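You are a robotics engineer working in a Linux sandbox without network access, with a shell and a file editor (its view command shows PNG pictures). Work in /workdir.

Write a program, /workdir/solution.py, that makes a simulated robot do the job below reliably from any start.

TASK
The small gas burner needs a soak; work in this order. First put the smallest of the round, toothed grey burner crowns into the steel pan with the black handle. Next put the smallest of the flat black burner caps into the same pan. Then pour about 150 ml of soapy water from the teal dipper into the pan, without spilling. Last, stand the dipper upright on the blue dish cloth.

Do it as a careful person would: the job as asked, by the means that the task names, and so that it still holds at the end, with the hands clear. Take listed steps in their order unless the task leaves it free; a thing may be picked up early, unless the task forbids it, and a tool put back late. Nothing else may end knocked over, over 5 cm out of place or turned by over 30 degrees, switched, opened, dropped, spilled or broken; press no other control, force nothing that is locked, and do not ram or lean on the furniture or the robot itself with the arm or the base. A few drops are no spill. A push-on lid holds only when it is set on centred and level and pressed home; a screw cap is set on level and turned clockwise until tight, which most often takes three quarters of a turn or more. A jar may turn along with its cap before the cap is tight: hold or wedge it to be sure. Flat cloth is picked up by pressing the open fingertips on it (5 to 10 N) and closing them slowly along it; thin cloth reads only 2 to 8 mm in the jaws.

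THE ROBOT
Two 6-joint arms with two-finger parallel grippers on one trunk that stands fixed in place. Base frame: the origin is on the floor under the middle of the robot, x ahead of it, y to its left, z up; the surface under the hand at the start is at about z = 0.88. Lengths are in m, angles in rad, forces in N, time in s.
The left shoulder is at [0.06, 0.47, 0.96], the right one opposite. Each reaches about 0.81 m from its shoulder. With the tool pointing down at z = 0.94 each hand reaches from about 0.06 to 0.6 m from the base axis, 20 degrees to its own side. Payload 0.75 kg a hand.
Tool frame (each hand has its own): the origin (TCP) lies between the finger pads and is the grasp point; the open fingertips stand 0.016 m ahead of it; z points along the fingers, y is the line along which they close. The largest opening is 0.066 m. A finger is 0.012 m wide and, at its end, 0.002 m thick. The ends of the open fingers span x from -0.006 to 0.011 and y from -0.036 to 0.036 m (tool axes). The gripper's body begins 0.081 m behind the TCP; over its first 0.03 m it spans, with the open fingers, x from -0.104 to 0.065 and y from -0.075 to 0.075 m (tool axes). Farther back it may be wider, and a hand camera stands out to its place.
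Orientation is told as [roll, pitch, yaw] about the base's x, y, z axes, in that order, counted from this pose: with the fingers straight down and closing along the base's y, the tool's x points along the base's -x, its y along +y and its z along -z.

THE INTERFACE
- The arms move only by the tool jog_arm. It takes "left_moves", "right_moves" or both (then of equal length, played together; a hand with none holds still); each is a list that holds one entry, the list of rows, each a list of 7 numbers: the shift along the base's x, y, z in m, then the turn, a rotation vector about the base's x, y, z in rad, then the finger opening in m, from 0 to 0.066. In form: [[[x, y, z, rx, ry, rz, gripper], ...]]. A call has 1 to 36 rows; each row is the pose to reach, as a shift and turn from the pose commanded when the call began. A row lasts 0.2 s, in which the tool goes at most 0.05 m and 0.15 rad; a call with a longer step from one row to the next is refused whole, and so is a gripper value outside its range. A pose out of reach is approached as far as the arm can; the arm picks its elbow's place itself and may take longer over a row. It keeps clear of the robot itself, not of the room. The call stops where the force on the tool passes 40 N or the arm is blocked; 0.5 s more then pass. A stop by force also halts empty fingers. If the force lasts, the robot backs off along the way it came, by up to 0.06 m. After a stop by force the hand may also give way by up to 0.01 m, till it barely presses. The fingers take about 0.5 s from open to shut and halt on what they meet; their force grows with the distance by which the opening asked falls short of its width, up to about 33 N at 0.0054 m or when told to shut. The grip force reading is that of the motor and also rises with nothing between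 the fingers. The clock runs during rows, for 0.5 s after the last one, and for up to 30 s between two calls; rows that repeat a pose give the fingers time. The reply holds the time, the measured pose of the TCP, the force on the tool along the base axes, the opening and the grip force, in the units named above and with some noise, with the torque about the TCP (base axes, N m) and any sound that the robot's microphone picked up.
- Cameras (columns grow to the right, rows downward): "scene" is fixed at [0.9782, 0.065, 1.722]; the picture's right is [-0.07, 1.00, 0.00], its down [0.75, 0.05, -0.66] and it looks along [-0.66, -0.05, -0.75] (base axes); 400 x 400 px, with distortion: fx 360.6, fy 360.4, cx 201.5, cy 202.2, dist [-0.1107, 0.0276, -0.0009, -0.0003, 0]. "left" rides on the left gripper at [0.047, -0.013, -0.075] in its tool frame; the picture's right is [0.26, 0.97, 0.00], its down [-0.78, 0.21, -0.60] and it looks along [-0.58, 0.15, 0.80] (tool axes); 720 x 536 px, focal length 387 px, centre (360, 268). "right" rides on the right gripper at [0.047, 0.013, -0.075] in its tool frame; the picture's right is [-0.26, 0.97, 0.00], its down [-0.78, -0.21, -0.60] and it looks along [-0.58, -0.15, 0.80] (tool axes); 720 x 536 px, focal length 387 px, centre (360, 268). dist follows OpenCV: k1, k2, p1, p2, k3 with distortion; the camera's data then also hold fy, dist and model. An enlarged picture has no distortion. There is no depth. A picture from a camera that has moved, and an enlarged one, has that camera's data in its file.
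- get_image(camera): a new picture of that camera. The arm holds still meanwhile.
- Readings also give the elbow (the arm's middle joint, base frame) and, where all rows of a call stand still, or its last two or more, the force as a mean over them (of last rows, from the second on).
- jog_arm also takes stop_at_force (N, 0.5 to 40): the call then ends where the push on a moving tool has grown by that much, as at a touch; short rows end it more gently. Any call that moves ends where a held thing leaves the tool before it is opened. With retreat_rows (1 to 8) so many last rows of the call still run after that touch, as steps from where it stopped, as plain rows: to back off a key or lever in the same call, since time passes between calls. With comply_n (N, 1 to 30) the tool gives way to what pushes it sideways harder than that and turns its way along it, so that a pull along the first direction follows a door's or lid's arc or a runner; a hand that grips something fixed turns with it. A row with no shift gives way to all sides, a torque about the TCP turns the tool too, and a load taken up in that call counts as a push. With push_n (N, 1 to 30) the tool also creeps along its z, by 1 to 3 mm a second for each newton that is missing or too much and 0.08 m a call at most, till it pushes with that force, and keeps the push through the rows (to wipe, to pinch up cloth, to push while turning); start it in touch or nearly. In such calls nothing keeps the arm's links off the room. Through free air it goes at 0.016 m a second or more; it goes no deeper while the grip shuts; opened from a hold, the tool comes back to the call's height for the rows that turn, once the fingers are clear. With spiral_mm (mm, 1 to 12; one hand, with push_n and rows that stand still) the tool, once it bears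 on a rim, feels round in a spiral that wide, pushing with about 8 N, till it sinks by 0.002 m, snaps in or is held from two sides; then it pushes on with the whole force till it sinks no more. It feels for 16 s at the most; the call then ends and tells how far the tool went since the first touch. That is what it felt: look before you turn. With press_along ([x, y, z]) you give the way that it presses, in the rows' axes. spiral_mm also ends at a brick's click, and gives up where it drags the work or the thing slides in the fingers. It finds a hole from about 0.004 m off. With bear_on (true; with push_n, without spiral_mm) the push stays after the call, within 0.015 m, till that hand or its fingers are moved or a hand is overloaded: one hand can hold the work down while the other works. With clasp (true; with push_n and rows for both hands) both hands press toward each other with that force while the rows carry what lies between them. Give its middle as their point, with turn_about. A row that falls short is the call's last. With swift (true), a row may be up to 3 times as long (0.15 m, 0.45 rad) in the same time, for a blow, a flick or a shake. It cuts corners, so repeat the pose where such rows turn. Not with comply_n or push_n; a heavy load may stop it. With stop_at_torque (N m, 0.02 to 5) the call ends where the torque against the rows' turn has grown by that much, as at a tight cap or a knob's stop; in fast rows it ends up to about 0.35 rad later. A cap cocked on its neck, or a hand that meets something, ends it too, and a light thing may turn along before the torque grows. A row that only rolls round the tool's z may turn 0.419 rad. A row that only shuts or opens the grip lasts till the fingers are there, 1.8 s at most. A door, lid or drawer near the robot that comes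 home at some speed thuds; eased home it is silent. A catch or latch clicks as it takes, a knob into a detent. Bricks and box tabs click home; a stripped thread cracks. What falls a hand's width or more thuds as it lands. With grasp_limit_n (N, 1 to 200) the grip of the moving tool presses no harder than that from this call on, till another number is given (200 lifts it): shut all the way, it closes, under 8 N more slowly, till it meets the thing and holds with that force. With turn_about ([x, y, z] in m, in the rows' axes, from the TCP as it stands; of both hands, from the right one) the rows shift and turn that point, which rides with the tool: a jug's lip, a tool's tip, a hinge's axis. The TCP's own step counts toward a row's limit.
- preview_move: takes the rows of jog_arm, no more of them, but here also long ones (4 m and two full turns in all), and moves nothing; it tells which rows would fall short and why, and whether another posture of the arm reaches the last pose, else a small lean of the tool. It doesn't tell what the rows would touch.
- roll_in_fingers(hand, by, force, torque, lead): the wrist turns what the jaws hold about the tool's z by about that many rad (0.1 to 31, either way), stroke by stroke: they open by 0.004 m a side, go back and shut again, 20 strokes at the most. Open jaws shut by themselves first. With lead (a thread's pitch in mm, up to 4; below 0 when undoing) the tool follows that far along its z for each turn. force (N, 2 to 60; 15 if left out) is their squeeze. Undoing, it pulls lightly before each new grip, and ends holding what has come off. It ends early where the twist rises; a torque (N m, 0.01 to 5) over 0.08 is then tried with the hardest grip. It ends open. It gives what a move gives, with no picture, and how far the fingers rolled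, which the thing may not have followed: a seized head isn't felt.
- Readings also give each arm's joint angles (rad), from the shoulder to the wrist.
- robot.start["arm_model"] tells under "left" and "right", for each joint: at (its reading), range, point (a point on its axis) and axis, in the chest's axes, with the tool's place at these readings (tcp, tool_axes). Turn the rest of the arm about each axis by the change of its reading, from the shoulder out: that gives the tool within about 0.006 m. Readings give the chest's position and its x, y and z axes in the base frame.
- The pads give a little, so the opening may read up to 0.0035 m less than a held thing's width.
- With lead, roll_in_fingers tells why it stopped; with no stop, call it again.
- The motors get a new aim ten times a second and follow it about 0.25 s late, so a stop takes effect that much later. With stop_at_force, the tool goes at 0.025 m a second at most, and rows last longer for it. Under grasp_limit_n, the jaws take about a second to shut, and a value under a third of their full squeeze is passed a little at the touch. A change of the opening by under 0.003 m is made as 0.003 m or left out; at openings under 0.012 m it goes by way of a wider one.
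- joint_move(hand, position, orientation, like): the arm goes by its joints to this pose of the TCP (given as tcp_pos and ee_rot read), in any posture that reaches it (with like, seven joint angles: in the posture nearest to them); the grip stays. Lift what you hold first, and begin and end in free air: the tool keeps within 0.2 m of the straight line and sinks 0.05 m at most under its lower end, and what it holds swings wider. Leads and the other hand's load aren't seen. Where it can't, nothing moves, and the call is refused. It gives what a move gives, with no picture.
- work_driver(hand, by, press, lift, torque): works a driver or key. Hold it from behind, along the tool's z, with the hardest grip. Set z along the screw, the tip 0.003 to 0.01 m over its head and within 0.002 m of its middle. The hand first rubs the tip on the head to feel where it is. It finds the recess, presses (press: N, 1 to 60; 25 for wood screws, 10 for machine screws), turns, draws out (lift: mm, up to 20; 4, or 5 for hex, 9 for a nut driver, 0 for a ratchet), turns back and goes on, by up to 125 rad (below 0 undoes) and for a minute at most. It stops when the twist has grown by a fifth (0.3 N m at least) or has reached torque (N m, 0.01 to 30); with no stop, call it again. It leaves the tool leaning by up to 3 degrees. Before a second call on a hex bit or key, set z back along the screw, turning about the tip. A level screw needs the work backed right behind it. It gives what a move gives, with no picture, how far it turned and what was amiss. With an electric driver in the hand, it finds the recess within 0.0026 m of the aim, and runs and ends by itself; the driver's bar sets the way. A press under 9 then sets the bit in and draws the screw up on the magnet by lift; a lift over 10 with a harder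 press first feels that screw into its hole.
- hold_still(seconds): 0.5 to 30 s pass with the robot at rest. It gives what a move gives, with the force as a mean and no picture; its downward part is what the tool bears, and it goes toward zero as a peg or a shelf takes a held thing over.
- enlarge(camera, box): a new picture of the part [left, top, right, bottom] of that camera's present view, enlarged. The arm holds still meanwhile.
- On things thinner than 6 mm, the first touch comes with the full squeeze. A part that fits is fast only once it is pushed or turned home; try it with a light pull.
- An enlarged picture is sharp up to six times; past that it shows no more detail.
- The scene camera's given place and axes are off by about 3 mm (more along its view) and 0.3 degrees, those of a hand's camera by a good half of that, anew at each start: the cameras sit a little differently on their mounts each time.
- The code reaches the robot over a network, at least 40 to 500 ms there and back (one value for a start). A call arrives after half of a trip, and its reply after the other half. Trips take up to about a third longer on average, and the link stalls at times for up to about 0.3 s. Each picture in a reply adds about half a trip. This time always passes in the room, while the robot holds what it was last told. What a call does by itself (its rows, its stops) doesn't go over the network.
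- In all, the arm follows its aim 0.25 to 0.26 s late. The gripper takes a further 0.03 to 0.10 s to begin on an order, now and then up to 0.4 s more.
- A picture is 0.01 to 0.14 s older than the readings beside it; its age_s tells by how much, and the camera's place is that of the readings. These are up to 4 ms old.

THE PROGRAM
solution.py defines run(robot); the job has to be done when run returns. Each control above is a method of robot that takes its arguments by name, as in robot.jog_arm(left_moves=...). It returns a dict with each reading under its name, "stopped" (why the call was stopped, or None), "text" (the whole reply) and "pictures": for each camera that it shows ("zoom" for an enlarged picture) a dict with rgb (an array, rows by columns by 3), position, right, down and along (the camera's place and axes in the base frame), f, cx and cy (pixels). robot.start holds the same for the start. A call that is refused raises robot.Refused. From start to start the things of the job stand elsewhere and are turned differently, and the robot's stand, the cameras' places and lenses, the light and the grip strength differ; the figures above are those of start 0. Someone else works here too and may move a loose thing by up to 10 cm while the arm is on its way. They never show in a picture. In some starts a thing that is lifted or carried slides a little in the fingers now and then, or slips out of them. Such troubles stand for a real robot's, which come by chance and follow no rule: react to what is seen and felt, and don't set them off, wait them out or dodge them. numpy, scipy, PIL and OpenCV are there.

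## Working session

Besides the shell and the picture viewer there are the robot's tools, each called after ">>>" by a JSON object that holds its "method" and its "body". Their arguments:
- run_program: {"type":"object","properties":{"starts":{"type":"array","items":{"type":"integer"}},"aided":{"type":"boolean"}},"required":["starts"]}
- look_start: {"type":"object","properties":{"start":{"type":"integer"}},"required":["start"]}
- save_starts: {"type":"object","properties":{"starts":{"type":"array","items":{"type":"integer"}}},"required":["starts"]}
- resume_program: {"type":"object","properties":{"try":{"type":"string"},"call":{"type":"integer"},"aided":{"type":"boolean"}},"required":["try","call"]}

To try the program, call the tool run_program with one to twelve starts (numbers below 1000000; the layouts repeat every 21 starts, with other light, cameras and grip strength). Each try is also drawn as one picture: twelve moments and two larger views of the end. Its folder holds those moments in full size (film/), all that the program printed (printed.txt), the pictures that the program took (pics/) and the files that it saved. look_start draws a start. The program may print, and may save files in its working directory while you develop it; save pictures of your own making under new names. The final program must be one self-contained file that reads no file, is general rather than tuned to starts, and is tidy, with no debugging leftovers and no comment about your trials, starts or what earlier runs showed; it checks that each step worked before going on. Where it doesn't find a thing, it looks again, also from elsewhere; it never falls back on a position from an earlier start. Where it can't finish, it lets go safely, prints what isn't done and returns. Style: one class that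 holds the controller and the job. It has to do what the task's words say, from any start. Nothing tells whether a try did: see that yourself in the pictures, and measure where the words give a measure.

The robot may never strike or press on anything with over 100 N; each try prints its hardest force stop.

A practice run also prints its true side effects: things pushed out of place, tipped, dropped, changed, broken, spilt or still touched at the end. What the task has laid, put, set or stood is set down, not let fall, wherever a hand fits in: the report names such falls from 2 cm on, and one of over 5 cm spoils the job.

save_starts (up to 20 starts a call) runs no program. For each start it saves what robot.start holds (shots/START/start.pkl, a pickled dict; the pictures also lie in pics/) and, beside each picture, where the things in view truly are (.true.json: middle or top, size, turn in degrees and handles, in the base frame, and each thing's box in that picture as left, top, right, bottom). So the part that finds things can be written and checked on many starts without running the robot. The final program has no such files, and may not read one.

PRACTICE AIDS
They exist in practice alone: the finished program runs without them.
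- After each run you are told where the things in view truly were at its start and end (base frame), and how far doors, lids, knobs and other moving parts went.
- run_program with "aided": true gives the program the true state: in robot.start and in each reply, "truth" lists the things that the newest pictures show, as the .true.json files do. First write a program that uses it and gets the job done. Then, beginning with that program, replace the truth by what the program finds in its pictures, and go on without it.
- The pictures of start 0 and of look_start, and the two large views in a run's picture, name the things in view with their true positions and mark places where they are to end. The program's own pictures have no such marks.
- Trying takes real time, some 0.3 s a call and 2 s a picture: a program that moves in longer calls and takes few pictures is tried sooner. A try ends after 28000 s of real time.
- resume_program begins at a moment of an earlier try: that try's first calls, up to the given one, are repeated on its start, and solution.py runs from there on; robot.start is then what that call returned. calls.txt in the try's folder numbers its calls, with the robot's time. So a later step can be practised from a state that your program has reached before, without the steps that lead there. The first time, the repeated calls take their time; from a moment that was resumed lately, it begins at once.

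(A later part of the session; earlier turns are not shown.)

```bash
cd /workdir; ls; ls dev; wc -l dev/main.py; sed -n 1,420p dev/main.py
```

```text
dev
pics
runs
shots
solution.py
start0
base.py
caphold.py
chk_scene.py
creep.py
dbg.py
ed.py
exp1.py
exp2.py
exp3.py
exp4.py
fix1.py
fix10.py
fix2.py
fix3.py
fix4.py
fix5.py
fix6.py
fix7.py
fix8.py
fix9.py
geo.py
gshow.py
harness.py
kin.py
main.py
main_v1.py
main_v2.py
mont.py
off.py
p_head.py
panset.py
shape.py
show.py
slide.py
t1.py
t10.py
t11.py
t12.py
t13.py
t14.py
t15.py
t16.py
t17.py
t18.py
t2.py
t3.py
t4.py
t5.py
t6.py
t7.py
t8.py
t9.py
tr.sh
1143 dev/main.py
"""Puts the small burner's crown and cap into the pan, pours 150 ml of soapy water on them
and stands the dipper on the dish cloth."""
from contextlib import suppress
from types import SimpleNamespace as Record

import cv2
import numpy as np
from numpy.linalg import inv, norm
from scipy.ndimage import maximum_filter1d
from scipy.optimize import least_squares
from scipy.spatial.transform import Rotation

TABLE = 0.88
TRAVEL_HEIGHT = 1.06
SKIM_HEIGHT = 0.025
OPEN = 0.066
LETTING_GO = 0.006
WANTED_ML = 150.0
UP = np.array([0.0, 0.0, 1.0])
TOOL_DOWN = np.diag([-1.0, 1.0, -1.0])
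STOP_ROOM = 0.09
STRAIGHTEST_ELBOW = 0.36
BENT_ELBOW = 1.15
EASY_REACH = 0.582
JOINT_PLAY = np.array([0.002, 0.016, 0.006, 0.003, 0.003, 0.002])
LOADED_PLAY = np.array([0.003, 0.017, 0.009, 0.003, 0.006, 0.002])
TRIES = 6


# ------------------------------------------------------------------ geometry

def turn(vector):
    return Rotation.from_rotvec(vector).as_matrix()


def turn_vector(matrix):
    return Rotation.from_matrix(matrix).as_rotvec()


def heading(angle):
    angle = np.asarray(angle, float)
    return np.stack([np.cos(angle), np.sin(angle), 0 * angle], -1)


def bearing(start, end):
    return np.arctan2(end[1] - start[1], end[0] - start[0])


def wrap(angle):
    return (angle + np.pi) % (2 * np.pi) - np.pi


def pose(position=(0, 0, 0), rotation=np.eye(3)):
    frame = np.zeros(np.broadcast_shapes(np.shape(position)[:-1], rotation.shape[:-2]) + (4, 4))
    frame[..., :3, :3], frame[..., :3, 3], frame[..., 3, 3] = rotation, position, 1
    return frame


def standing(position, yaw=0.0, height=TABLE):
    return pose([position[0], position[1], height], turn(UP * yaw))


def origin(frame):
    return frame[..., :3, 3]


def yaw_of(frame):
    return np.arctan2(frame[1, 0], frame[0, 0])


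def lean_of(frame):
    return np.arccos(np.clip(abs(frame[2, 2]), 0, 1))


def apart(one, other):
    return norm(origin(one)[:2] - origin(other)[:2])


def apply(frame, points):
    return points @ np.swapaxes(frame[..., :3, :3], -1, -2) + origin(frame)[..., None, :]


def between(start, end, count=24):
    share = np.linspace(0, 1, count)[:, None]
    spin = turn_vector(end[:3, :3] @ start[:3, :3].T)
    return pose(origin(start) + share * (origin(end) - origin(start)), turn(share * spin) @ start[:3, :3])


def rings(*radius_and_height, count=72):
    circle = heading(np.arange(count) * 2 * np.pi / count)
    return np.vstack([circle * radius + UP * height for radius, height in radius_and_height])


def finger(gap, side):
    """Corners of one finger's cross-sections from its tip to its root, in the tool's frame."""
    return np.array([[0.002 + edge * (0.007 + 0.31 * back), side * (gap / 2 + out), 0.016 - back]
                     for back in np.linspace(0, 0.072, 10) for edge in (-1, 1)
                     for out in (0.1 * back, 0.002 + 0.375 * back)])


def block(*spans):
    return np.stack(np.meshgrid(*spans), -1).reshape(-1, 3)


def hand_parts(gap):
    return [finger(gap, -1), finger(gap, 1), block((-0.03, 0.065), (-0.075, 0.075), (-0.16, -0.078)),
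            block((-0.104, -0.03), (-0.025, 0.025), (-0.125, -0.078))]


def fingers(gap):
    return np.vstack([finger(gap, -1), finger(gap, 1)])


PALM = block(np.linspace(-0.104, 0.065, 12), np.linspace(-0.075, 0.075, 7), -0.078)


# ------------------------------------------------------------------ kinematics

def chain(arm, angles):
    """The tool's frames at rows of joint angles, and their Jacobians."""
    frame, axes, points = pose(np.zeros((len(angles), 3))), [], []
    for axis, point, angle in zip(arm.axes, arm.points, (angles - arm.home).T):
        axes.append(frame[:, :3, :3] @ axis)
        points.append(frame[:, :3, :3] @ point + origin(frame))
        rotation = turn(angle[:, None] * axis)
        frame = frame @ pose(point - rotation @ point, rotation)
    frame, axes = frame @ arm.tool, np.stack(axes, 1)
    sweeps = np.cross(axes, origin(frame)[:, None] - np.stack(points, 1))
    return frame, np.concatenate([sweeps, 0.2 * axes], 2).transpose(0, 2, 1)


def true_tool(arm, angles):
    return pose(arm.shift) @ chain(arm, np.atleast_2d(angles) + arm.offsets)[0]


def solve(arm, frames):
    """Joint readings that truly bring the tool to the frames; not numbers where it cannot get."""
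    frames = pose(-arm.shift) @ np.reshape(frames, (-1, 4, 4))
    angles = np.tile([0, 0, 1.3, 0, 1.5, 0.0], (len(frames), 1))
    way = origin(frames) - arm.points[1]
    angles[:, 0] = np.arctan2(way[:, 1], way[:, 0])
    for _ in range(30):
        reached, jacobian = chain(arm, angles)
        spin = turn_vector(frames[:, :3, :3] @ reached[:, :3, :3].transpose(0, 2, 1))
        miss = np.c_[origin(frames) - origin(reached), 0.2 * spin]
        if np.abs(miss).max() < 1e-5:
            break
        across = jacobian.transpose(0, 2, 1)
        step = np.linalg.solve(across @ jacobian + 1e-5 * np.eye(6), across @ miss[..., None])[..., 0]
        angles += step / np.maximum(1, np.abs(step).max(1, keepdims=True) / 0.4)
    angles -= arm.offsets
    angles[:, 5] = wrap(angles[:, 5])
    angles[norm(miss, axis=1) > 1e-3] = np.nan
    return angles


def continuous(roll, angles):
    """Paths of joint angles with the wrist's roll going on from `roll` without a jump."""
    angles = angles.copy()
    steps = wrap(np.diff(angles[..., 5], axis=-1, prepend=roll))
    angles[..., 5] = roll + np.cumsum(steps, -1)
    return angles


def margin(arm, angles):
    """How far the joints stay from their stops."""
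    return np.nan_to_num(np.minimum(angles - arm.limits[0], arm.limits[1] - angles).min(-1), nan=-1.0)


# ------------------------------------------------------------------ pictures

def view_of(picture):
    axes = Rotation.from_matrix(np.c_[picture['right'], picture['down'], picture['along']]).as_matrix()
    return Record(rgb=picture['rgb'], frame=pose(picture['position'], axes), dist=picture.get('dist', (0, 0)),
                  focal=np.array([picture['f'], picture.get('fy', picture['f'])]),
                  centre=np.array([picture['cx'], picture['cy']]),
                  free=np.pad(np.ones(np.subtract(picture['rgb'].shape[:2], 4), np.float32), 2))


def project(view, points):
    local = (points - origin(view.frame)) @ view.frame[:3, :3]
    ray = local[..., :2] / np.maximum(local[..., 2:], 1e-3)
    square = np.minimum((ray ** 2).sum(-1, keepdims=True), 1.5)
    return ray * (1 + view.dist[0] * square + view.dist[1] * square ** 2) * view.focal + view.centre


def pixel_size(view, point):
    return norm(point - origin(view.frame)) / view.focal[0]


def sample(image, pixels):
    pixels = np.clip(pixels - 0.5, -1e4, 1e4).astype(np.float32)
    return cv2.remap(image, pixels[..., 0], pixels[..., 1], cv2.INTER_LINEAR, borderMode=cv2.BORDER_REPLICATE)


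def cover(view, points, border):
    """Marks the part of a picture that a convex body hides."""
    hull = cv2.convexHull(np.int32(np.clip(project(view, points), -1e4, 1e4)))
    cv2.fillConvexPoly(view.free, hull, 0)
    cv2.polylines(view.free, [hull], True, 0, 2 * border)


def level_grid(middle, height, half, step):
    span = np.arange(-half, half + 1e-9, step)
    return np.stack(np.broadcast_arrays(middle[0] + span[:, None], middle[1] + span, height), -1)


def darkness(view):
    grey = view.rgb.mean(2, dtype=np.float32)
    return -grey / max(np.percentile(grey, 80), 30)


def tealness(view):
    return view.rgb @ np.float32([-1, 2, -1]) / 120


def ring_score(image, free, radius, soft, signed):
    """How much of a circle of this radius (in cells) round each cell runs along an edge."""
    smooth = cv2.GaussianBlur(image, (0, 0), 1.0)
    slope = -np.gradient(smooth, axis=0) - 1j * np.gradient(smooth, axis=1)
    slope = free * slope / (np.abs(slope) + soft)
    span = np.arange(-int(radius) - 3, int(radius) + 4)
    offset = span[:, None] + 1j * span
    weight = np.exp(-0.5 * (np.abs(offset) - radius) ** 2)
    outward = offset / np.maximum(np.abs(offset), 1)
    terms = [(slope ** power, outward ** power * weight / weight.sum()) for power in ((1, 2) if signed else (2,))]
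    return sum(cv2.filter2D(np.float32(part(field)), -1, np.float32(part(kernel)), borderType=cv2.BORDER_CONSTANT)
               for field, kernel in terms for part in (np.real, np.imag)) / len(terms)


def candidates(view, kind, middle, half):
    """Places within `half` of the middle where a thing of this kind may stand, the likeliest first."""
    step = 0.002
    cells = level_grid(middle, TABLE + kind.height, half + kind.radius + 0.01, step)
    pixels = project(view, cells)
    image = cv2.GaussianBlur(kind.image(view), (0, 0), max(0.3, 0.4 * step / pixel_size(view, middle)))
    score = ring_score(sample(image, pixels), sample(view.free, pixels), kind.radius / step, kind.soft, kind.signed)
    score[np.abs(cells[..., :2] - middle[:2]).max(-1) > half] = 0
    best = (score >= cv2.dilate(score, np.ones((15, 15)))) & (score > 0.1)
    return cells[best][np.argsort(-score[best])]


def handle_direction(view, kind, place):
    """The direction in which a bar of the handle's colour leaves the vessel, and how clearly it does."""
    angles = np.arange(0, 2 * np.pi, 0.02)
    axis = np.linspace(*kind.handle, 30)[7:-4]
    bar = heading(angles)[:, None] * axis[:, :1] + UP * axis[:, 2:] + [*place[:2], TABLE]
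    aside = heading(angles + np.pi / 2)[:, None]
    coloured = np.float32(kind.image(view) > kind.handle_tone)
    coloured = cv2.GaussianBlur(coloured, (0, 0), 0.003 / pixel_size(view, place))
    left, middle, right = (sample(coloured, project(view, bar + aside * shift)) for shift in (-0.022, 0, 0.022))
    free = sample(view.free, project(view, bar))
    score = (free * middle * (1 - 0.6 * np.maximum(left, right))).mean(1) + 0.3 * (free * middle).min(1)
    score = cv2.GaussianBlur(np.tile(score, 3)[None], (0, 0), 3)[0, len(angles):-len(angles)]
    return wrap(angles[np.argmax(score)]), score.max()


def is_toothed(view, frame):
    image = cv2.GaussianBlur(darkness(view), (0, 0), max(0.7, 0.0005 / pixel_size(view, origin(frame))))
    circle = rings((0.018, CROWN.height + 0.005), count=240)
    profile = np.tile(sample(image, project(view, apply(frame, circle))[None]), 3)
    return np.median(np.abs(profile - cv2.GaussianBlur(profile, (0, 0), 4))) > 0.014


def outline(view, frame, parts):
    """Points on the outline of a thing made of convex parts: (own points, pixels, outward normals)."""
    hulls, found = [], []
    for cloud, count in parts:
        corners = project(view, apply(frame, cloud)).astype(np.float32)
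        hull = cv2.convexHull(corners, returnPoints=False)[:, 0]
        hulls.append(corners[hull])
        hull = np.r_[hull, hull[0]]
        way = np.r_[0, np.cumsum(norm(np.diff(corners[hull], axis=0), axis=1))]
        stops = np.arange(count) * way[-1] / count
        points = np.stack([np.interp(stops, way, axis) for axis in cloud[hull].T], -1)
        pixels = project(view, apply(frame, points))
        along = np.roll(pixels, -1, 0) - np.roll(pixels, 1, 0)
        found.append(np.c_[points, pixels, along[:, ::-1] * [1, -1] / (norm(along, axis=1, keepdims=True) + 1e-9)])
    found = np.array([row for own, rows in zip(hulls, found) for row in rows
                      if all(hull is own or cv2.pointPolygonTest(hull, tuple(row[3:5]), True) < -2 for hull in hulls)])
    return found[:, :3], found[:, 3:5], found[:, 5:]


def edge_offsets(image, pixels, normals, reach, signed):
    """How far along each normal the image falls off most steeply, and by how much it falls there."""
    steps = np.arange(-int(reach) - 3, int(reach) + 3.1, 0.5)
    profile = sample(image, pixels[:, None] + normals[:, None] * steps[:, None])
    fall = profile[:, :-6] - profile[:, 6:]
    if not signed:
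        fall = cv2.GaussianBlur(np.abs(fall), (7, 1), 0)
    steps = steps[3:-3]
    best = np.argmax(fall * (1 - 0.4 * (steps / steps[-1]) ** 2), axis=1)
    height = fall[np.arange(len(fall)), best]
    weight = np.maximum(fall - 0.6 * height[:, None], 0) * (np.abs(steps - steps[best, None]) <= 2.5) + 1e-12
    return weight @ steps / weight.sum(1), height


def fit(view, kind, frame, spread, reach, pivot=(0, 0, 0)):
    """Moves a thing's outline onto the picture's edges, which lie within `reach` of it. `spread` tells how far
    it may shift and turn about its `pivot`. Returns its frame and the share of its visible outline that was found."""
    image = cv2.GaussianBlur(kind.image(view), (0, 0), 0.8)
    size, spread, change = pixel_size(view, origin(frame)), np.array(spread), np.zeros(6)

    def moved(x):
        about = frame @ pose(pivot)
        return pose(origin(about) + x[:3] * spread[:3], turn(x[3:] * spread[3:]) @ about[:3, :3]) @ inv(pose(pivot))

    def misses(x):
        return ((project(view, apply(moved(x), points)) - edges) * normals).sum(1)[seen] * size

    def cost(x):
        miss = misses(x) / max(reach / 5, 0.5 * size)
        return np.r_[np.sign(miss) * np.sqrt(np.log1p(miss ** 2)) * 0.7, x]

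    for reach in np.geomspace(reach, 0.0015, 5):
        points, pixels, normals = outline(view, moved(change), kind.parts)
        offsets, falls = edge_offsets(image, pixels, normals, max(reach / size, 1.5), kind.signed)
        edges = pixels + normals * offsets[:, None]
        seen = (falls > kind.contrast) & (sample(view.free, edges[None])[0] > 0.99)
        change = least_squares(cost, change, max_nfev=12).x
    visible = max(sample(view.free, pixels[None]).sum(), 0.6 * len(points))
    return moved(change), np.sum(np.abs(misses(change)) < max(0.0009, size)) / visible


# ------------------------------------------------------------------ the things

CROWN = Record(name='crown', gap=0.046, radius=0.023, height=0.015, top=0.02, handle=None, toothed=True,
               rim=0.012, tips=0.005, pitch=0.375,
               image=darkness, signed=True, soft=0.04, contrast=0.06, share=0.35, tilt_error=1.0,
               parts=[(rings((0.0236, 0.012), (0.0236, 0.014), (0.0213, 0.02)), 60)])
CAP = Record(name='cap', gap=0.053, radius=0.0265, height=0.003, top=0.005, handle=None, toothed=False,
             rim=0.001, tips=-0.003, pitch=0.0,
             image=darkness, signed=True, soft=0.04, contrast=0.1, share=0.55, tilt_error=0.02,
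             parts=[(rings((0.0265, 0.0008), (0.0265, 0.0035), (0.0251, 0.005)), 60)])
PAN = Record(name='pan', radius=0.068, height=0.071, top=0.072, inside=0.064, floor=0.004,
             handle=np.array([[0.08, 0, 0.06], [0.21, 0, 0.087]]), handle_tone=-0.42,
             image=darkness, signed=False, soft=0.01, contrast=0.1, share=0.48, tilt_error=0.05,
             parts=[(np.vstack([rings((0.0682, 0.071)), [[x, 40 * x * x - 0.076, 0.071] for x in (-.008, 0, .008)]]), 100)])
DIPPER = Record(name='dipper', gap=0.02, radius=0.075, height=0.082, top=0.088,
                handle=np.array([[0.08, 0, 0.078], [0.2, 0, 0.084]]), handle_tone=0.45,
                image=tealness, signed=True, soft=0.05, contrast=0.15, share=0.35, tilt_error=0.012,
                parts=[(rings((0.0752, 0.079), (0.0752, 0.082), (0.074, 0.083)), 100),
                       (rings((0.071, 0.078), (0.0563, 0.0025), (0.0538, 0)), 100),
                       (np.array([[x, side * width, z] for x, width, heights in
                                  ((0.08, 0.011, (0.0745, 0.0825)), (0.19, 0.0131, (0.0815, 0.0863)))
                                  for side in (-1, 1) for z in heights]), 60)])
KINDS = {kind.name: kind for kind in (CROWN, CAP, PAN, DIPPER)}
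CLOTH_SIDE = 0.2

# The hand takes the dipper's handle from its sides, leaning back so that the handle's end bears under the hand.
HANDLE_ROTATION = turn(UP * np.pi) @ turn([0, -0.5, 0]) @ TOOL_DOWN
HANDLE_GRIP = pose(np.array([0.11, 0, 0.082]) + 0.03 * HANDLE_ROTATION[:, 2], HANDLE_ROTATION)
GRIPPED = np.array([0.11, 0, 0.078])
DIPPER_BOWL = np.vstack([rings((0.056, 0), (0.062, 0.03), (0.076, 0.08), count=24), rings((0.03, 0), count=8)])
DIPPER_BODY = np.vstack([DIPPER_BOWL, block(np.linspace(0.09, 0.207, 8), 0, 0.076)])
# A slow stream runs down the dipper's wall and leaves it at the foot, so foot and spout both go over the pan.
DIPPER_FOOT = np.array([0, -0.056, 0])
DIPPER_LIP = np.array([0, -0.085, 0.083])
FOOT_BEHIND = 0.024
CARRY_HEIGHT = 1.0
DRY_TILT = 0.2
# The water stands over the lip before it runs: about so many millilitres stay in beyond what a level allows.
HELD_BACK = 101.0
# Water is this share of the volume that the cone under its visible edge has.
FILLED_SHARE = 0.885


def water_below(tilt, point):
    """Millilitres that the dipper holds under a level through its own `point` when it is tilted to its spout."""
    heights = np.arange(0.0025, 0.085, 0.001)
    radii = 0.0545 + 0.19 * heights
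    cut = np.clip((point[1] + (point[2] - heights) / np.tan(max(tilt, 0.03))) / radii, -1, 1)
    return FILLED_SHARE * 1000 * np.sum(radii ** 2 * (np.pi - np.arccos(cut) + cut * np.sqrt(1 - cut ** 2)))


def water_line(view, frame):
    """Height of the water over the dipper's foot at points round its wall; not numbers where it is hidden."""
    angles = np.radians(np.arange(-60, 241, 2.0))
    heights = np.arange(0.076, 0.025, -0.00025)
    wall = apply(frame, heading(angles)[:, None] * (0.0545 + 0.19 * heights)[:, None] + UP * heights[:, None])
    colours = sample(cv2.GaussianBlur(view.rgb.astype(np.float32), (0, 0), 0.8), project(view, wall))
    teal = colours[..., 0] < 0.55 * colours[..., 1]
    dry = np.clip(np.argmin(teal, axis=1), 0, len(heights) - 1)
    rows = np.arange(len(angles))
    toward = origin(view.frame) - origin(frame)
    facing = heading(angles) @ frame[:3, :3].T @ toward / norm(toward[:2]) < -0.35
    below = colours[rows, np.minimum(dry + 20, len(heights) - 1)].mean(1)
    good = facing & (dry > 4) & (below > 0.45 * np.median(below[facing]))
    return np.where(good, (wall[rows, dry, 2] - origin(frame)[2]) / frame[2, 2], np.nan)


class Soak:
    """The controller of both arms and the job."""

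    def __init__(self, robot):
        self.robot = robot
        self.left, self.right = self.describe('left'), self.describe('right')
        self.note(robot.start)
        self.scene = view_of(robot.start['pictures']['scene'])
        self.scene_shift = np.zeros(3)
        self.places, self.marks = {}, {}
        self.hold = None
        self.held_back, self.full, self.poured, self.tipped = HELD_BACK, None, 0.0, 0.0

    # -------------------------------------------------------------- arms

    def describe(self, name):
        start = self.robot.start
        model, chest = start['arm_model'][name], np.array(start['chest position'])
        home, limits, points, axes = (np.delete(model[key], 2, 0) for key in ('at', 'range', 'point', 'axis'))
        limits = limits + [STOP_ROOM, -STOP_ROOM]
        limits[2, 0] = max(limits[2, 0], STRAIGHTEST_ELBOW)
        read = pose(start[name + '_tcp_pos'], Rotation.from_euler('xyz', start[name + '_ee_rot']).as_matrix() @ TOOL_DOWN)
        return Record(name=name, home=home, limits=limits.T, points=points + chest, axes=axes / norm(axes, axis=1)[:, None],
                      tool=pose(model['tcp'] + chest, Rotation.from_matrix(np.transpose(model['tool_axes'])).as_matrix()),
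                      mount=inv(read) @ view_of(start['pictures'][name]).frame, mount_shift=np.zeros(3),
                      offsets=np.zeros(6), shift=np.zeros(3), sights=[], opening=OPEN, holding=None, taken=None,
                      asked=np.delete(start[name + '_joint angles'], 2), slack=np.zeros(6))

    def note(self, reply):
```

```bash
cd /workdir; sed -n 420,820p dev/main.py
```

```text
    def note(self, reply):
        for arm in (self.left, self.right):
            arm.angles = np.delete(reply[arm.name + '_joint angles'], 2)
            arm.gap = reply[arm.name + '_finger_gap']
        return reply

    def tool(self, arm):
        return true_tool(arm, arm.angles)[0]

    def jog(self, arm, path):
        """One call through rows of joint angles. A joint that turns back is also asked to take up its play.
        False if the arm was stopped."""
        reach = norm((origin(self.tool(arm)) - arm.points[1])[:2])
        play = (LOADED_PLAY if arm.holding is DIPPER else JOINT_PLAY) * [1, reach / 0.4, 1, 1, 1, 1]
        before, lag = arm.angles, arm.asked - arm.angles
        slack, anchor, aims = arm.slack, arm.angles, [arm.asked]
        for angles in path:
            moved = np.abs(angles - anchor) > 0.002
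            slack = np.where(moved, np.sign(angles - anchor) * play, slack)
            anchor = np.where(moved, angles, anchor)
            aims.append(np.clip(angles + lag + slack - arm.slack, arm.limits[0] + 0.01, arm.limits[1] - 0.01))
        frames = chain(arm, np.array(aims + aims[-1:] * 2))[0]
        spins = turn_vector(frames[1:, :3, :3] @ frames[0, :3, :3].T)
        rows = np.c_[origin(frames[1:]) - origin(frames[0]), spins, np.full(len(spins), arm.opening)]
        reply = self.note(self.robot.jog_arm(**{arm.name + '_moves': [rows.tolist()]}))
        stopped = reply['stopped'] or 'out of reach' in reply['text']
        arm.asked = arm.angles if stopped else aims[-1]
        stuck = np.clip(arm.slack + arm.asked - arm.angles - lag, -play, play)
        arm.slack = np.where(np.abs(arm.angles - before) > 0.002, slack, stuck)
        self.check_load(arm)
        return not stopped

    @staticmethod
    def check_load(arm):
        if arm.holding and arm.gap < 0.004:
            kind, arm.holding = arm.holding, None
            raise RuntimeError(f'the {kind.name} slipped out of the hand')

    def glide(self, arm, path, speed):
        """Goes along a path of joint angles, easing in and out. False if the arm was stopped."""
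        path = np.clip(np.vstack([arm.angles, path]), arm.limits[0] + 0.02, arm.limits[1] - 0.02)
        frames = chain(arm, path)[0]
        shifts = norm(np.diff(origin(frames), axis=0), axis=1)
        spins = norm(turn_vector(frames[1:, :3, :3] @ frames[:-1, :3, :3].transpose(0, 2, 1)), axis=1)
        way = np.r_[0, np.cumsum(np.maximum(shifts / 0.018, spins / 0.06) / speed + 1e-9)]
        calls = int(way[-1] // 32) + 1
        share = np.linspace(0, 1, int(way[-1] / calls) + 3)[1:]
        stops = (np.arange(calls)[:, None] + share ** 2 * (3 - 2 * share)) * way[-1] / calls
        return all(self.jog(arm, np.stack([np.interp(row, way, joint) for joint in path.T], -1)) for row in stops)

    def follow(self, arm, path, speed=1.0):
        """Goes to the end of a path. A stretched arm's own friction can stop it; it then goes on more slowly."""
        if np.isnan(path).any():
            raise RuntimeError(f'the {arm.name} arm does not reach there')
        for slower in (1, 2, 3):
            if self.glide(arm, path, speed / slower):
                return
            if arm.angles[2] > BENT_ELBOW:
                break
            path = path[np.argmin(norm(path - arm.angles, axis=1)):]
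        raise RuntimeError(f'the {arm.name} arm was stopped')

    def move(self, arm, frame, speed=1.0, within=None):
        """Goes straight to the frame, and once or twice more if it comes to rest over `within` off it."""
        for _ in range(3):
            self.follow(arm, continuous(arm.angles[5], solve(arm, between(self.tool(arm), frame, 12))), speed)
            miss = inv(frame) @ self.tool(arm)
            if within is None or max(norm(origin(miss)), 0.1 * norm(turn_vector(miss[:3, :3]))) < within:
                return

    def travel(self, arm, frame):
        """Goes to the frame by way of a height that clears everything on the table."""
        stops = [arm.angles]
        for end in (self.tool(arm), frame):
            lifts = np.linspace(max(0, TRAVEL_HEIGHT - end[2, 3]), 0, 8)
            angles = solve(arm, pose(lifts[:, None] * UP) @ end)
            stops += list(angles[margin(arm, angles) > 0.05][:1])
        stops.append(solve(arm, frame)[0])
        self.follow(arm, np.vstack([np.linspace(a, b, 12) for a, b in zip(stops, stops[1:])]))

    @staticmethod
    def before(arm, frame, back):
        """The tool's frame `back` before the given one, pitched and twisted no more than the joints need."""
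        changes = block(0, np.arange(10) * -0.05, np.arange(-5, 6) * 0.05)
        frames = frame @ pose(rotation=turn(changes @ HANDLE_ROTATION)) @ pose(-UP * back)
        score = 20 * np.minimum(margin(arm, solve(arm, frames)), 0.05) - norm(changes, axis=1)
        return frames[np.argmax(score)]

    def withdraw(self, arm):
        """Draws a hand that is down among the things back along its fingers."""
        if self.tool(arm)[2, 3] < 0.97 and arm.holding is not DIPPER:
            self.move(arm, self.before(arm, self.tool(arm), 0.1), 0.5)

    def grip(self, arm, opening):
        arm.opening, arm.holding = float(np.clip(opening, 0, OPEN)), None
        self.note(self.robot.jog_arm(**{arm.name + '_moves': [[[0, 0, 0, 0, 0, 0, arm.opening]] * 5]}))

    def grasp(self, arm, kind, place):
        """Shuts the fingers on the thing that stands at the place."""
        self.grip(arm, 0)
        if abs(arm.gap - kind.gap) > 0.009:
            self.grip(arm, OPEN)
            raise RuntimeError(f'the fingers missed the {kind.name}')
        arm.holding, arm.taken, self.hold = kind, place, inv(self.tool(arm)) @ place
        del self.places[kind.name]

    def wait(self, seconds):
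        self.note(self.robot.hold_still(seconds=seconds))

    def park(self, arm):
        """Takes the hand out of the scene camera's way."""
        rest = pose([0.26, arm.points[1][1], 1.13], TOOL_DOWN)
        if arm.holding is DIPPER:
            self.carry(standing((0.4, 0.22), 2.4, CARRY_HEIGHT))
        elif norm(origin(self.tool(arm)) - origin(rest)) > 0.04:
            self.travel(arm, rest)

    def clearance(self, points, ignore=(), in_pan=False):
        """How far each cloud of points stays from the things on the table."""
        gaps = [np.ones(points.shape[:-1])]
        for name, frame in self.places.items():
            kind, local = KINDS[name], apply(inv(frame), points)
            if name in ignore:
                continue
            radius = norm(local[..., :2], axis=-1)
            beside = kind.inside - radius if in_pan and kind is PAN else radius - kind.radius - 0.004
            above = local[..., 2] - kind.top
            gaps.append(np.hypot(np.maximum(beside, 0), np.maximum(above, 0)) + np.minimum(np.maximum(beside, above), 0))
            if kind.handle is not None:
                root, end = kind.handle
                along = np.clip((local[..., :1] - root[0]) / (end[0] - root[0]), 0, 1)
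                gaps.append(norm(local - root - along * (end - root), axis=-1) - 0.012)
        return np.min(gaps, axis=(0, -1))

    # -------------------------------------------------------------- seeing

    def scene_view(self, picture):
        view = view_of(picture)
        view.frame = pose(self.scene_shift) @ view.frame
        for arm in (self.left, self.right):
            for part in hand_parts(arm.gap):
                cover(view, apply(self.tool(arm), part), 3)
        return view

    def overview(self):
        return self.scene_view(self.robot.get_image(camera='scene')['pictures']['scene'])

    def zoom(self, point, half):
        """An enlarged picture from the scene camera of what lies within `half` of the point."""
        size = self.scene.rgb.shape[0]
        width = int(np.clip(2 * half / pixel_size(self.scene, point), size / 6, size))
        corner = np.clip(project(self.scene, point) - width / 2, 0, size - width).astype(int).tolist()
        reply = self.robot.enlarge(camera='scene', box=corner + [corner[0] + width, corner[1] + width])
        return self.scene_view(reply['pictures']['zoom'])

    def camera(self, arm):
        return self.tool(arm) @ pose(arm.mount_shift) @ arm.mount

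    def hand_view(self, arm):
        view = view_of(self.robot.get_image(camera=arm.name)['pictures'][arm.name])
        view.frame = self.camera(arm)
        for side in (-1, 1):
            cover(view, apply(self.tool(arm), finger(arm.gap, side)), 12)
        if arm.holding:
            cover(view, apply(self.tool(arm), rings((0.03, 0), (0.03, 0.02))), 12)
        return view

    def spot(self, view, kind, near, half, spread, height=TABLE):
        """The frame of the thing of this kind that the picture shows best within `half` of `near`, or None."""
        known, best, best_share = self.places.get(kind.name), None, kind.share
        lowered = Record(**{**vars(view), 'frame': pose(UP * (TABLE - height)) @ view.frame})
        places = list(candidates(lowered, kind, near, half)[:4])
        for place in places + ([origin(known)] if known is not None and apart(known, pose(near)) < 0.01 else []):
            direction, clear = (0.0, 1.0) if kind.handle is None else handle_direction(view, kind, place)
            if clear < 0.4:
                if known is None or apart(known, pose(place)) > 0.025:
                    continue
                direction = yaw_of(known)
            frame, share = fit(view, kind, standing(place, direction, height), spread, 0.005)
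            if share > best_share and (kind.handle is not None or is_toothed(view, frame) == kind.toothed):
                best, best_share = frame, share
        return best

    def look_for(self, kind, near, half):
        """Looks with the scene camera; what it finds also serves the hands as a landmark."""
        view = self.zoom(np.r_[near[:2], TABLE + kind.top / 2], max(half, 0.03) + (0.03 if kind.handle is None else 0.16))
        if self.left.holding:
            cover(view, apply(self.dipper(), DIPPER_BOWL), 3)
        frame = self.spot(view, kind, near, half, (0.01, 0.01, 1e-6, 1e-6, 1e-6, 0.05))
        if frame is not None:
            mark = self.marks.get(kind.name)
            if mark is None or norm(mark.place - origin(frame)) > 0.004:
                self.marks[kind.name] = Record(place=origin(frame), error=0.004 if kind is CROWN else 0.002)
            self.places[kind.name] = frame
        return frame is not None

    def check_place(self, kind, within):
        """Breaks off if the scene camera shows that the thing has been moved."""
        place = self.places[kind.name]
        if self.look_for(kind, origin(place), 0.12) and apart(place, self.places[kind.name]) > within:
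            raise RuntimeError(f'the {kind.name} is not where it was')
        self.places[kind.name] = place

    def find(self, kind):
        """Finds a thing wherever it stands: at its last place, in the whole scene, and else with a hand."""
        known = self.places.get(kind.name)
        if known is not None and self.look_for(kind, origin(known), 0.02):
            return
        self.park(self.left)
        self.park(self.right)
        middle, half = (np.array([0.5, 0, TABLE]), 0.6) if known is None else (origin(known), 0.2)
        for _ in range(2):
            places = candidates(self.overview(), kind, middle, half)
            places = [place for place in places if 0.17 < place[0] < 0.75 and not self.in_pan(place, kind)]
            if any(self.look_for(kind, place, kind.radius) for place in places[:8]):
                return
        arm = self.left if kind is DIPPER else self.right
        places = arm.points[1] + np.vstack([reach * heading(np.sign(-arm.points[1][1]) * np.array([0.1, 0.5, 0.9, 1.2]))
                                            for reach in (0.3, 0.48)])
        likeliest = origin(self.places['pan']) if known is None and 'pan' in self.places else middle
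        for place in sorted(places * [1, 1, 0] + UP * TABLE, key=lambda place: norm(place - likeliest)):
            if self.peer(arm, place, 0.22) and self.sight(arm, kind, place, 0.15):
                return
        self.places.pop(kind.name, None)
        raise RuntimeError(f'the {kind.name} is nowhere to be seen')

    def in_pan(self, place, kind):
        return kind is not PAN and 'pan' in self.places and norm((place - origin(self.places['pan']))[:2]) < PAN.radius

    def peer(self, arm, point, distance, twist=0.0, lean=0.2):
        """Brings the hand where its camera sees the point between the fingertips. False if it cannot."""
        outward = bearing(arm.points[1], point)
        leans = lean + np.arange(0, 0.7, 0.1)
        rotations = turn(UP * outward) @ turn(leans[:, None] * [0, -1, 0]) @ turn(UP * twist) @ TOOL_DOWN
        frames = pose(point - rotations @ [0.03 - 0.4 * distance, 0, distance], rotations)
        good = margin(arm, solve(arm, frames)) > 0.1
        if good.any():
            self.travel(arm, frames[np.argmax(good)])
        return good.any()

    def sight(self, arm, kind, near=None, half=0.12):
        """Looks for a thing with the hand's camera, and learns from it how the arm's readings err."""
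        sure = len(arm.sights) >= 3
        tilt = 0.02 if sure or kind is CROWN else 0.07
        spread = (0.01, 0.01, 0.004 if sure else 0.015, tilt, tilt, 0.05)
        view = self.hand_view(arm)
        frame = self.spot(view, kind, origin(self.places[kind.name]) if near is None else near, half, spread)
        if frame is None or self.in_pan(origin(frame), kind):
            return False
        mark = self.marks.get(kind.name)
        if mark is None or norm((mark.place - origin(frame))[:2]) > (0.012 if sure else 0.06):
            mark = self.marks[kind.name] = Record(place=origin(standing(origin(frame))), error=0.03)
        seen = inv(view.frame) @ frame
        arm.sights.append(Record(angles=arm.angles, seen=seen, mark=mark, kind=kind))
        self.calibrate(arm)
        frame = self.camera(arm) @ seen
        self.places[kind.name] = standing(origin(frame), yaw_of(frame), (frame[2, 3] + TABLE) / 2)
        return True

    @staticmethod
    def calibrate(arm):
        """Fits the offsets of the arm's joints, foot and camera to all that its camera has seen."""
        marks = list({id(sight.mark): sight.mark for sight in arm.sights}.values())
        which = [[id(mark) for mark in marks].index(id(sight.mark)) for sight in arm.sights]
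        angles, seen = (np.array([getattr(sight, key) for sight in arm.sights]) for key in ('angles', 'seen'))
        middles = np.array([pose(UP * sight.kind.height) for sight in arm.sights])
        errors = 0.001 + 0.004 * norm(origin(seen), axis=1)[:, None]
        tilt_errors = np.array([[sight.kind.tilt_error] for sight in arm.sights])
        spread = np.r_[0.015, 0.015, 0.015, 0.05, 0.05, 0.02, 0.01, 0.01, 0.004, [0.0015] * 3]

        def cost(x):
            arm.offsets, arm.shift, arm.mount_shift = np.split(x[:12] * spread, [6, 9])
            places = np.array([mark.place + np.r_[shift * mark.error, 0]
                               for mark, shift in zip(marks, x[12:].reshape(-1, 2))])
            found = true_tool(arm, angles) @ pose(arm.mount_shift) @ arm.mount @ seen @ middles
            misses = (origin(found) - origin(middles) - places[which]) / errors
            return np.r_[x, misses.ravel(), (found[:, :2, 2] / tilt_errors).ravel()]

        cost(least_squares(cost, np.zeros(12 + 2 * len(marks)), loss='soft_l1', f_scale=1.5).x)

    def learn_arm(self, arm, kind, distance):
        """Looks at a thing from three sides, so that the arm's error is known before the hand goes near."""
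        for twist, lean, more in ((0.0, 0.2, 0.05), (1.1, 0.4, 0.0), (-1.1, 0.1, 0.02)):
            if self.peer(arm, origin(self.places[kind.name]) + UP * kind.height, distance + more, twist, lean):
                self.sight(arm, kind)

    def range_scene(self):
        """Corrects the scene camera's distance by the size at which it shows the standing dipper."""
        place = self.places['dipper']
        view = self.zoom(origin(place) + UP * 0.05, 0.115)
        frame, share = fit(view, DIPPER, place, (0.02, 0.02, 0.02, 1e-6, 1e-6, 0.02), 0.003)
        if share > 0.6:
            self.scene_shift = self.scene_shift + origin(place) - origin(frame)
            self.marks.clear()

    def see_cloth(self):
        """The middle of the blue cloth as the scene camera shows it now, or None."""
        view, step = self.overview(), 0.004
        if self.left.holding or 'dipper' in self.places:
            cover(view, apply(self.dipper() if self.left.holding else self.places['dipper'], DIPPER_BOWL), 2)
        cells = level_grid((0.55, 0), TABLE, 0.55, step)
        colours, free = sample(view.rgb, project(view, cells)), sample(view.free, project(view, cells))
        shade = colours.mean(2) * free
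        white = np.median(colours[shade > np.percentile(shade[shade > 0], 60)], axis=0)
        red, green, blue = np.moveaxis(colours / white, 2, 0)
        votes = np.float32(free * np.where((red < 0.72 * blue) & (red > 0.45 * blue) & (green < 0.93 * blue) & (blue > 0.3), 1, -0.3))
        around = level_grid((0, 0), 0, 0.148, step)
        squares = [np.float32(np.abs(around @ turn(UP * yaw)).max(-1) < CLOTH_SIDE / 2) for yaw in np.arange(16) * np.pi / 32]
        score = np.max([cv2.filter2D(votes, -1, square / square.sum()) for square in squares], axis=0)
        return cells[score > score.max() - 0.005].mean(0) if score.max() > 0.15 else None

    def find_cloth(self):
        middle = self.see_cloth()
        if middle is None:
            self.park(self.left)
            self.park(self.right)
            middle = self.see_cloth()
        if middle is None:
            raise RuntimeError('the cloth is nowhere to be seen')
        return middle

    # -------------------------------------------------------------- crown and cap

    def plan_pinch(self, kind):
        """The tool's frame for taking a part from the table, with level fingertips clear of its neighbours."""
        arm, place = self.right, origin(self.places[kind.name])
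        yaws, pitches, _ = block(np.arange(-12, 12) * np.pi / 12, np.arange(-5, 6) * 0.125, 0).T
        rotations = turn(yaws[:, None] * UP) @ turn(pitches[:, None] * [0, 1, 0]) @ TOOL_DOWN
        lowest = np.sign(-rotations[:, 2, 0].round(3))
        tips = np.c_[0.002 + 0.004 * lowest, 0 * lowest, 0 * lowest + 0.016]
        frames = pose(place + UP * kind.tips, rotations) @ pose(-tips)
        angles = solve(arm, frames)
        reach = np.minimum(margin(arm, angles), margin(arm, solve(arm, pose(UP * 0.11) @ frames)))
        room = self.clearance(apply(frames, np.vstack([fingers(OPEN), PALM])), ignore=[kind.name])
        score = 30 * np.minimum(room, 0.03) + 3 * np.minimum(reach, 0.2) - np.abs(np.abs(pitches) - kind.pitch)
        score -= 0.05 * np.abs(np.nan_to_num(angles[:, 5])) + 0.5 * (pitches * kind.pitch < 0)
        best = np.argmax(np.where(reach > 0.03, score, -np.inf))
        if reach[best] <= 0.03 or room[best] < -0.003:
            raise RuntimeError(f'the hand cannot get at the {kind.name}')
        return inv(pose(place)) @ frames[best]

    def close_in(self, arm, kind, aim, backs):
        """Goes down to a thing step by step, seeing after each step that it is still there."""
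        self.travel(arm, aim(self.places[kind.name], backs[0]))
        for back in backs:
            place = self.places[kind.name]
            self.move(arm, aim(place, back), 0.5, 0.003)
            seen = self.sight(arm, kind) or self.look_for(kind, origin(place), 0.02)
            if not seen or apart(place, self.places[kind.name]) > 0.015:
                raise RuntimeError(f'the {kind.name} is not where it was')

    def pick(self, kind):
        """Takes the part and lifts it just off the table."""
        arm = self.right
        self.grip(arm, OPEN)
        self.find(PAN)
        self.find(kind)
        pinch = self.plan_pinch(kind)

        def aim(place, back=0.0):
            return pose(origin(place) + UP * back) @ pinch

        self.close_in(arm, kind, aim, (0.11, 0.06, kind.top + 0.012 - kind.tips))
        place = self.places[kind.name]
        self.move(arm, aim(place, kind.top + 0.008 - kind.tips), 0.3, 0.0012)
        with suppress(RuntimeError):
            self.move(arm, aim(place), 0.3)
            if self.tool(arm)[2, 3] - aim(place)[2, 3] > 0.002 - min(kind.tips, 0):
                self.move(arm, aim(place), 0.3)
        self.grasp(arm, kind, standing(origin(self.tool(arm) @ inv(pinch))))
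        self.move(arm, pose(UP * SKIM_HEIGHT) @ self.tool(arm), 0.6)

    def load(self):
        """Points of the right hand's fingers and of the part in them, in the tool's frame."""
        kind = self.right.holding
        part = rings((kind.radius, kind.rim), (0.01, 0), count=24)
        return np.vstack([fingers(self.right.gap + LETTING_GO), apply(self.hold, part)])

    def room_for_load(self, frames):
        """How far the right hand and its part stay from the things, whether they are outside the pan or in it."""
        points = apply(frames, self.load())
        return np.minimum(np.maximum(self.clearance(points), self.clearance(points, in_pan=True)),
                          self.clearance(apply(frames, PALM)))

    def low_way(self, goal):
        """Joint angles that turn the hand and take it to the goal, with its part no higher than the things
        in the way demand, for a part that slips should not fall far. Also returns how many of them stay low."""
        arm, end = self.right, solve(self.right, goal)[0]
        if np.isnan(end).any():
            raise RuntimeError('the right arm does not reach there')
        stops = [arm.angles, np.r_[arm.angles[:5], end[5]], end]
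        frames = true_tool(arm, np.vstack([np.linspace(a, b, 25) for a, b in zip(stops, stops[1:])]))
        frames[:, 2, 3] += TABLE - apply(frames, self.load())[..., 2].min(1)
        heights = np.arange(SKIM_HEIGHT, 0.14, 0.005)[:, None]
        tight = self.room_for_load(pose(heights * UP)[:, None] @ frames) < 0.02
        heights = maximum_filter1d(np.maximum(tight * (heights + 0.005), SKIM_HEIGHT).max(0), 5)
        path = np.vstack([solve(arm, pose(heights[:, None] * UP) @ frames), end])
        reached = margin(arm, path) > -0.02
        return continuous(arm.angles[5], path[reached]), np.argmax(np.r_[heights, 1][reached] > SKIM_HEIGHT + 0.012)

    def plan_setting(self, kind):
```

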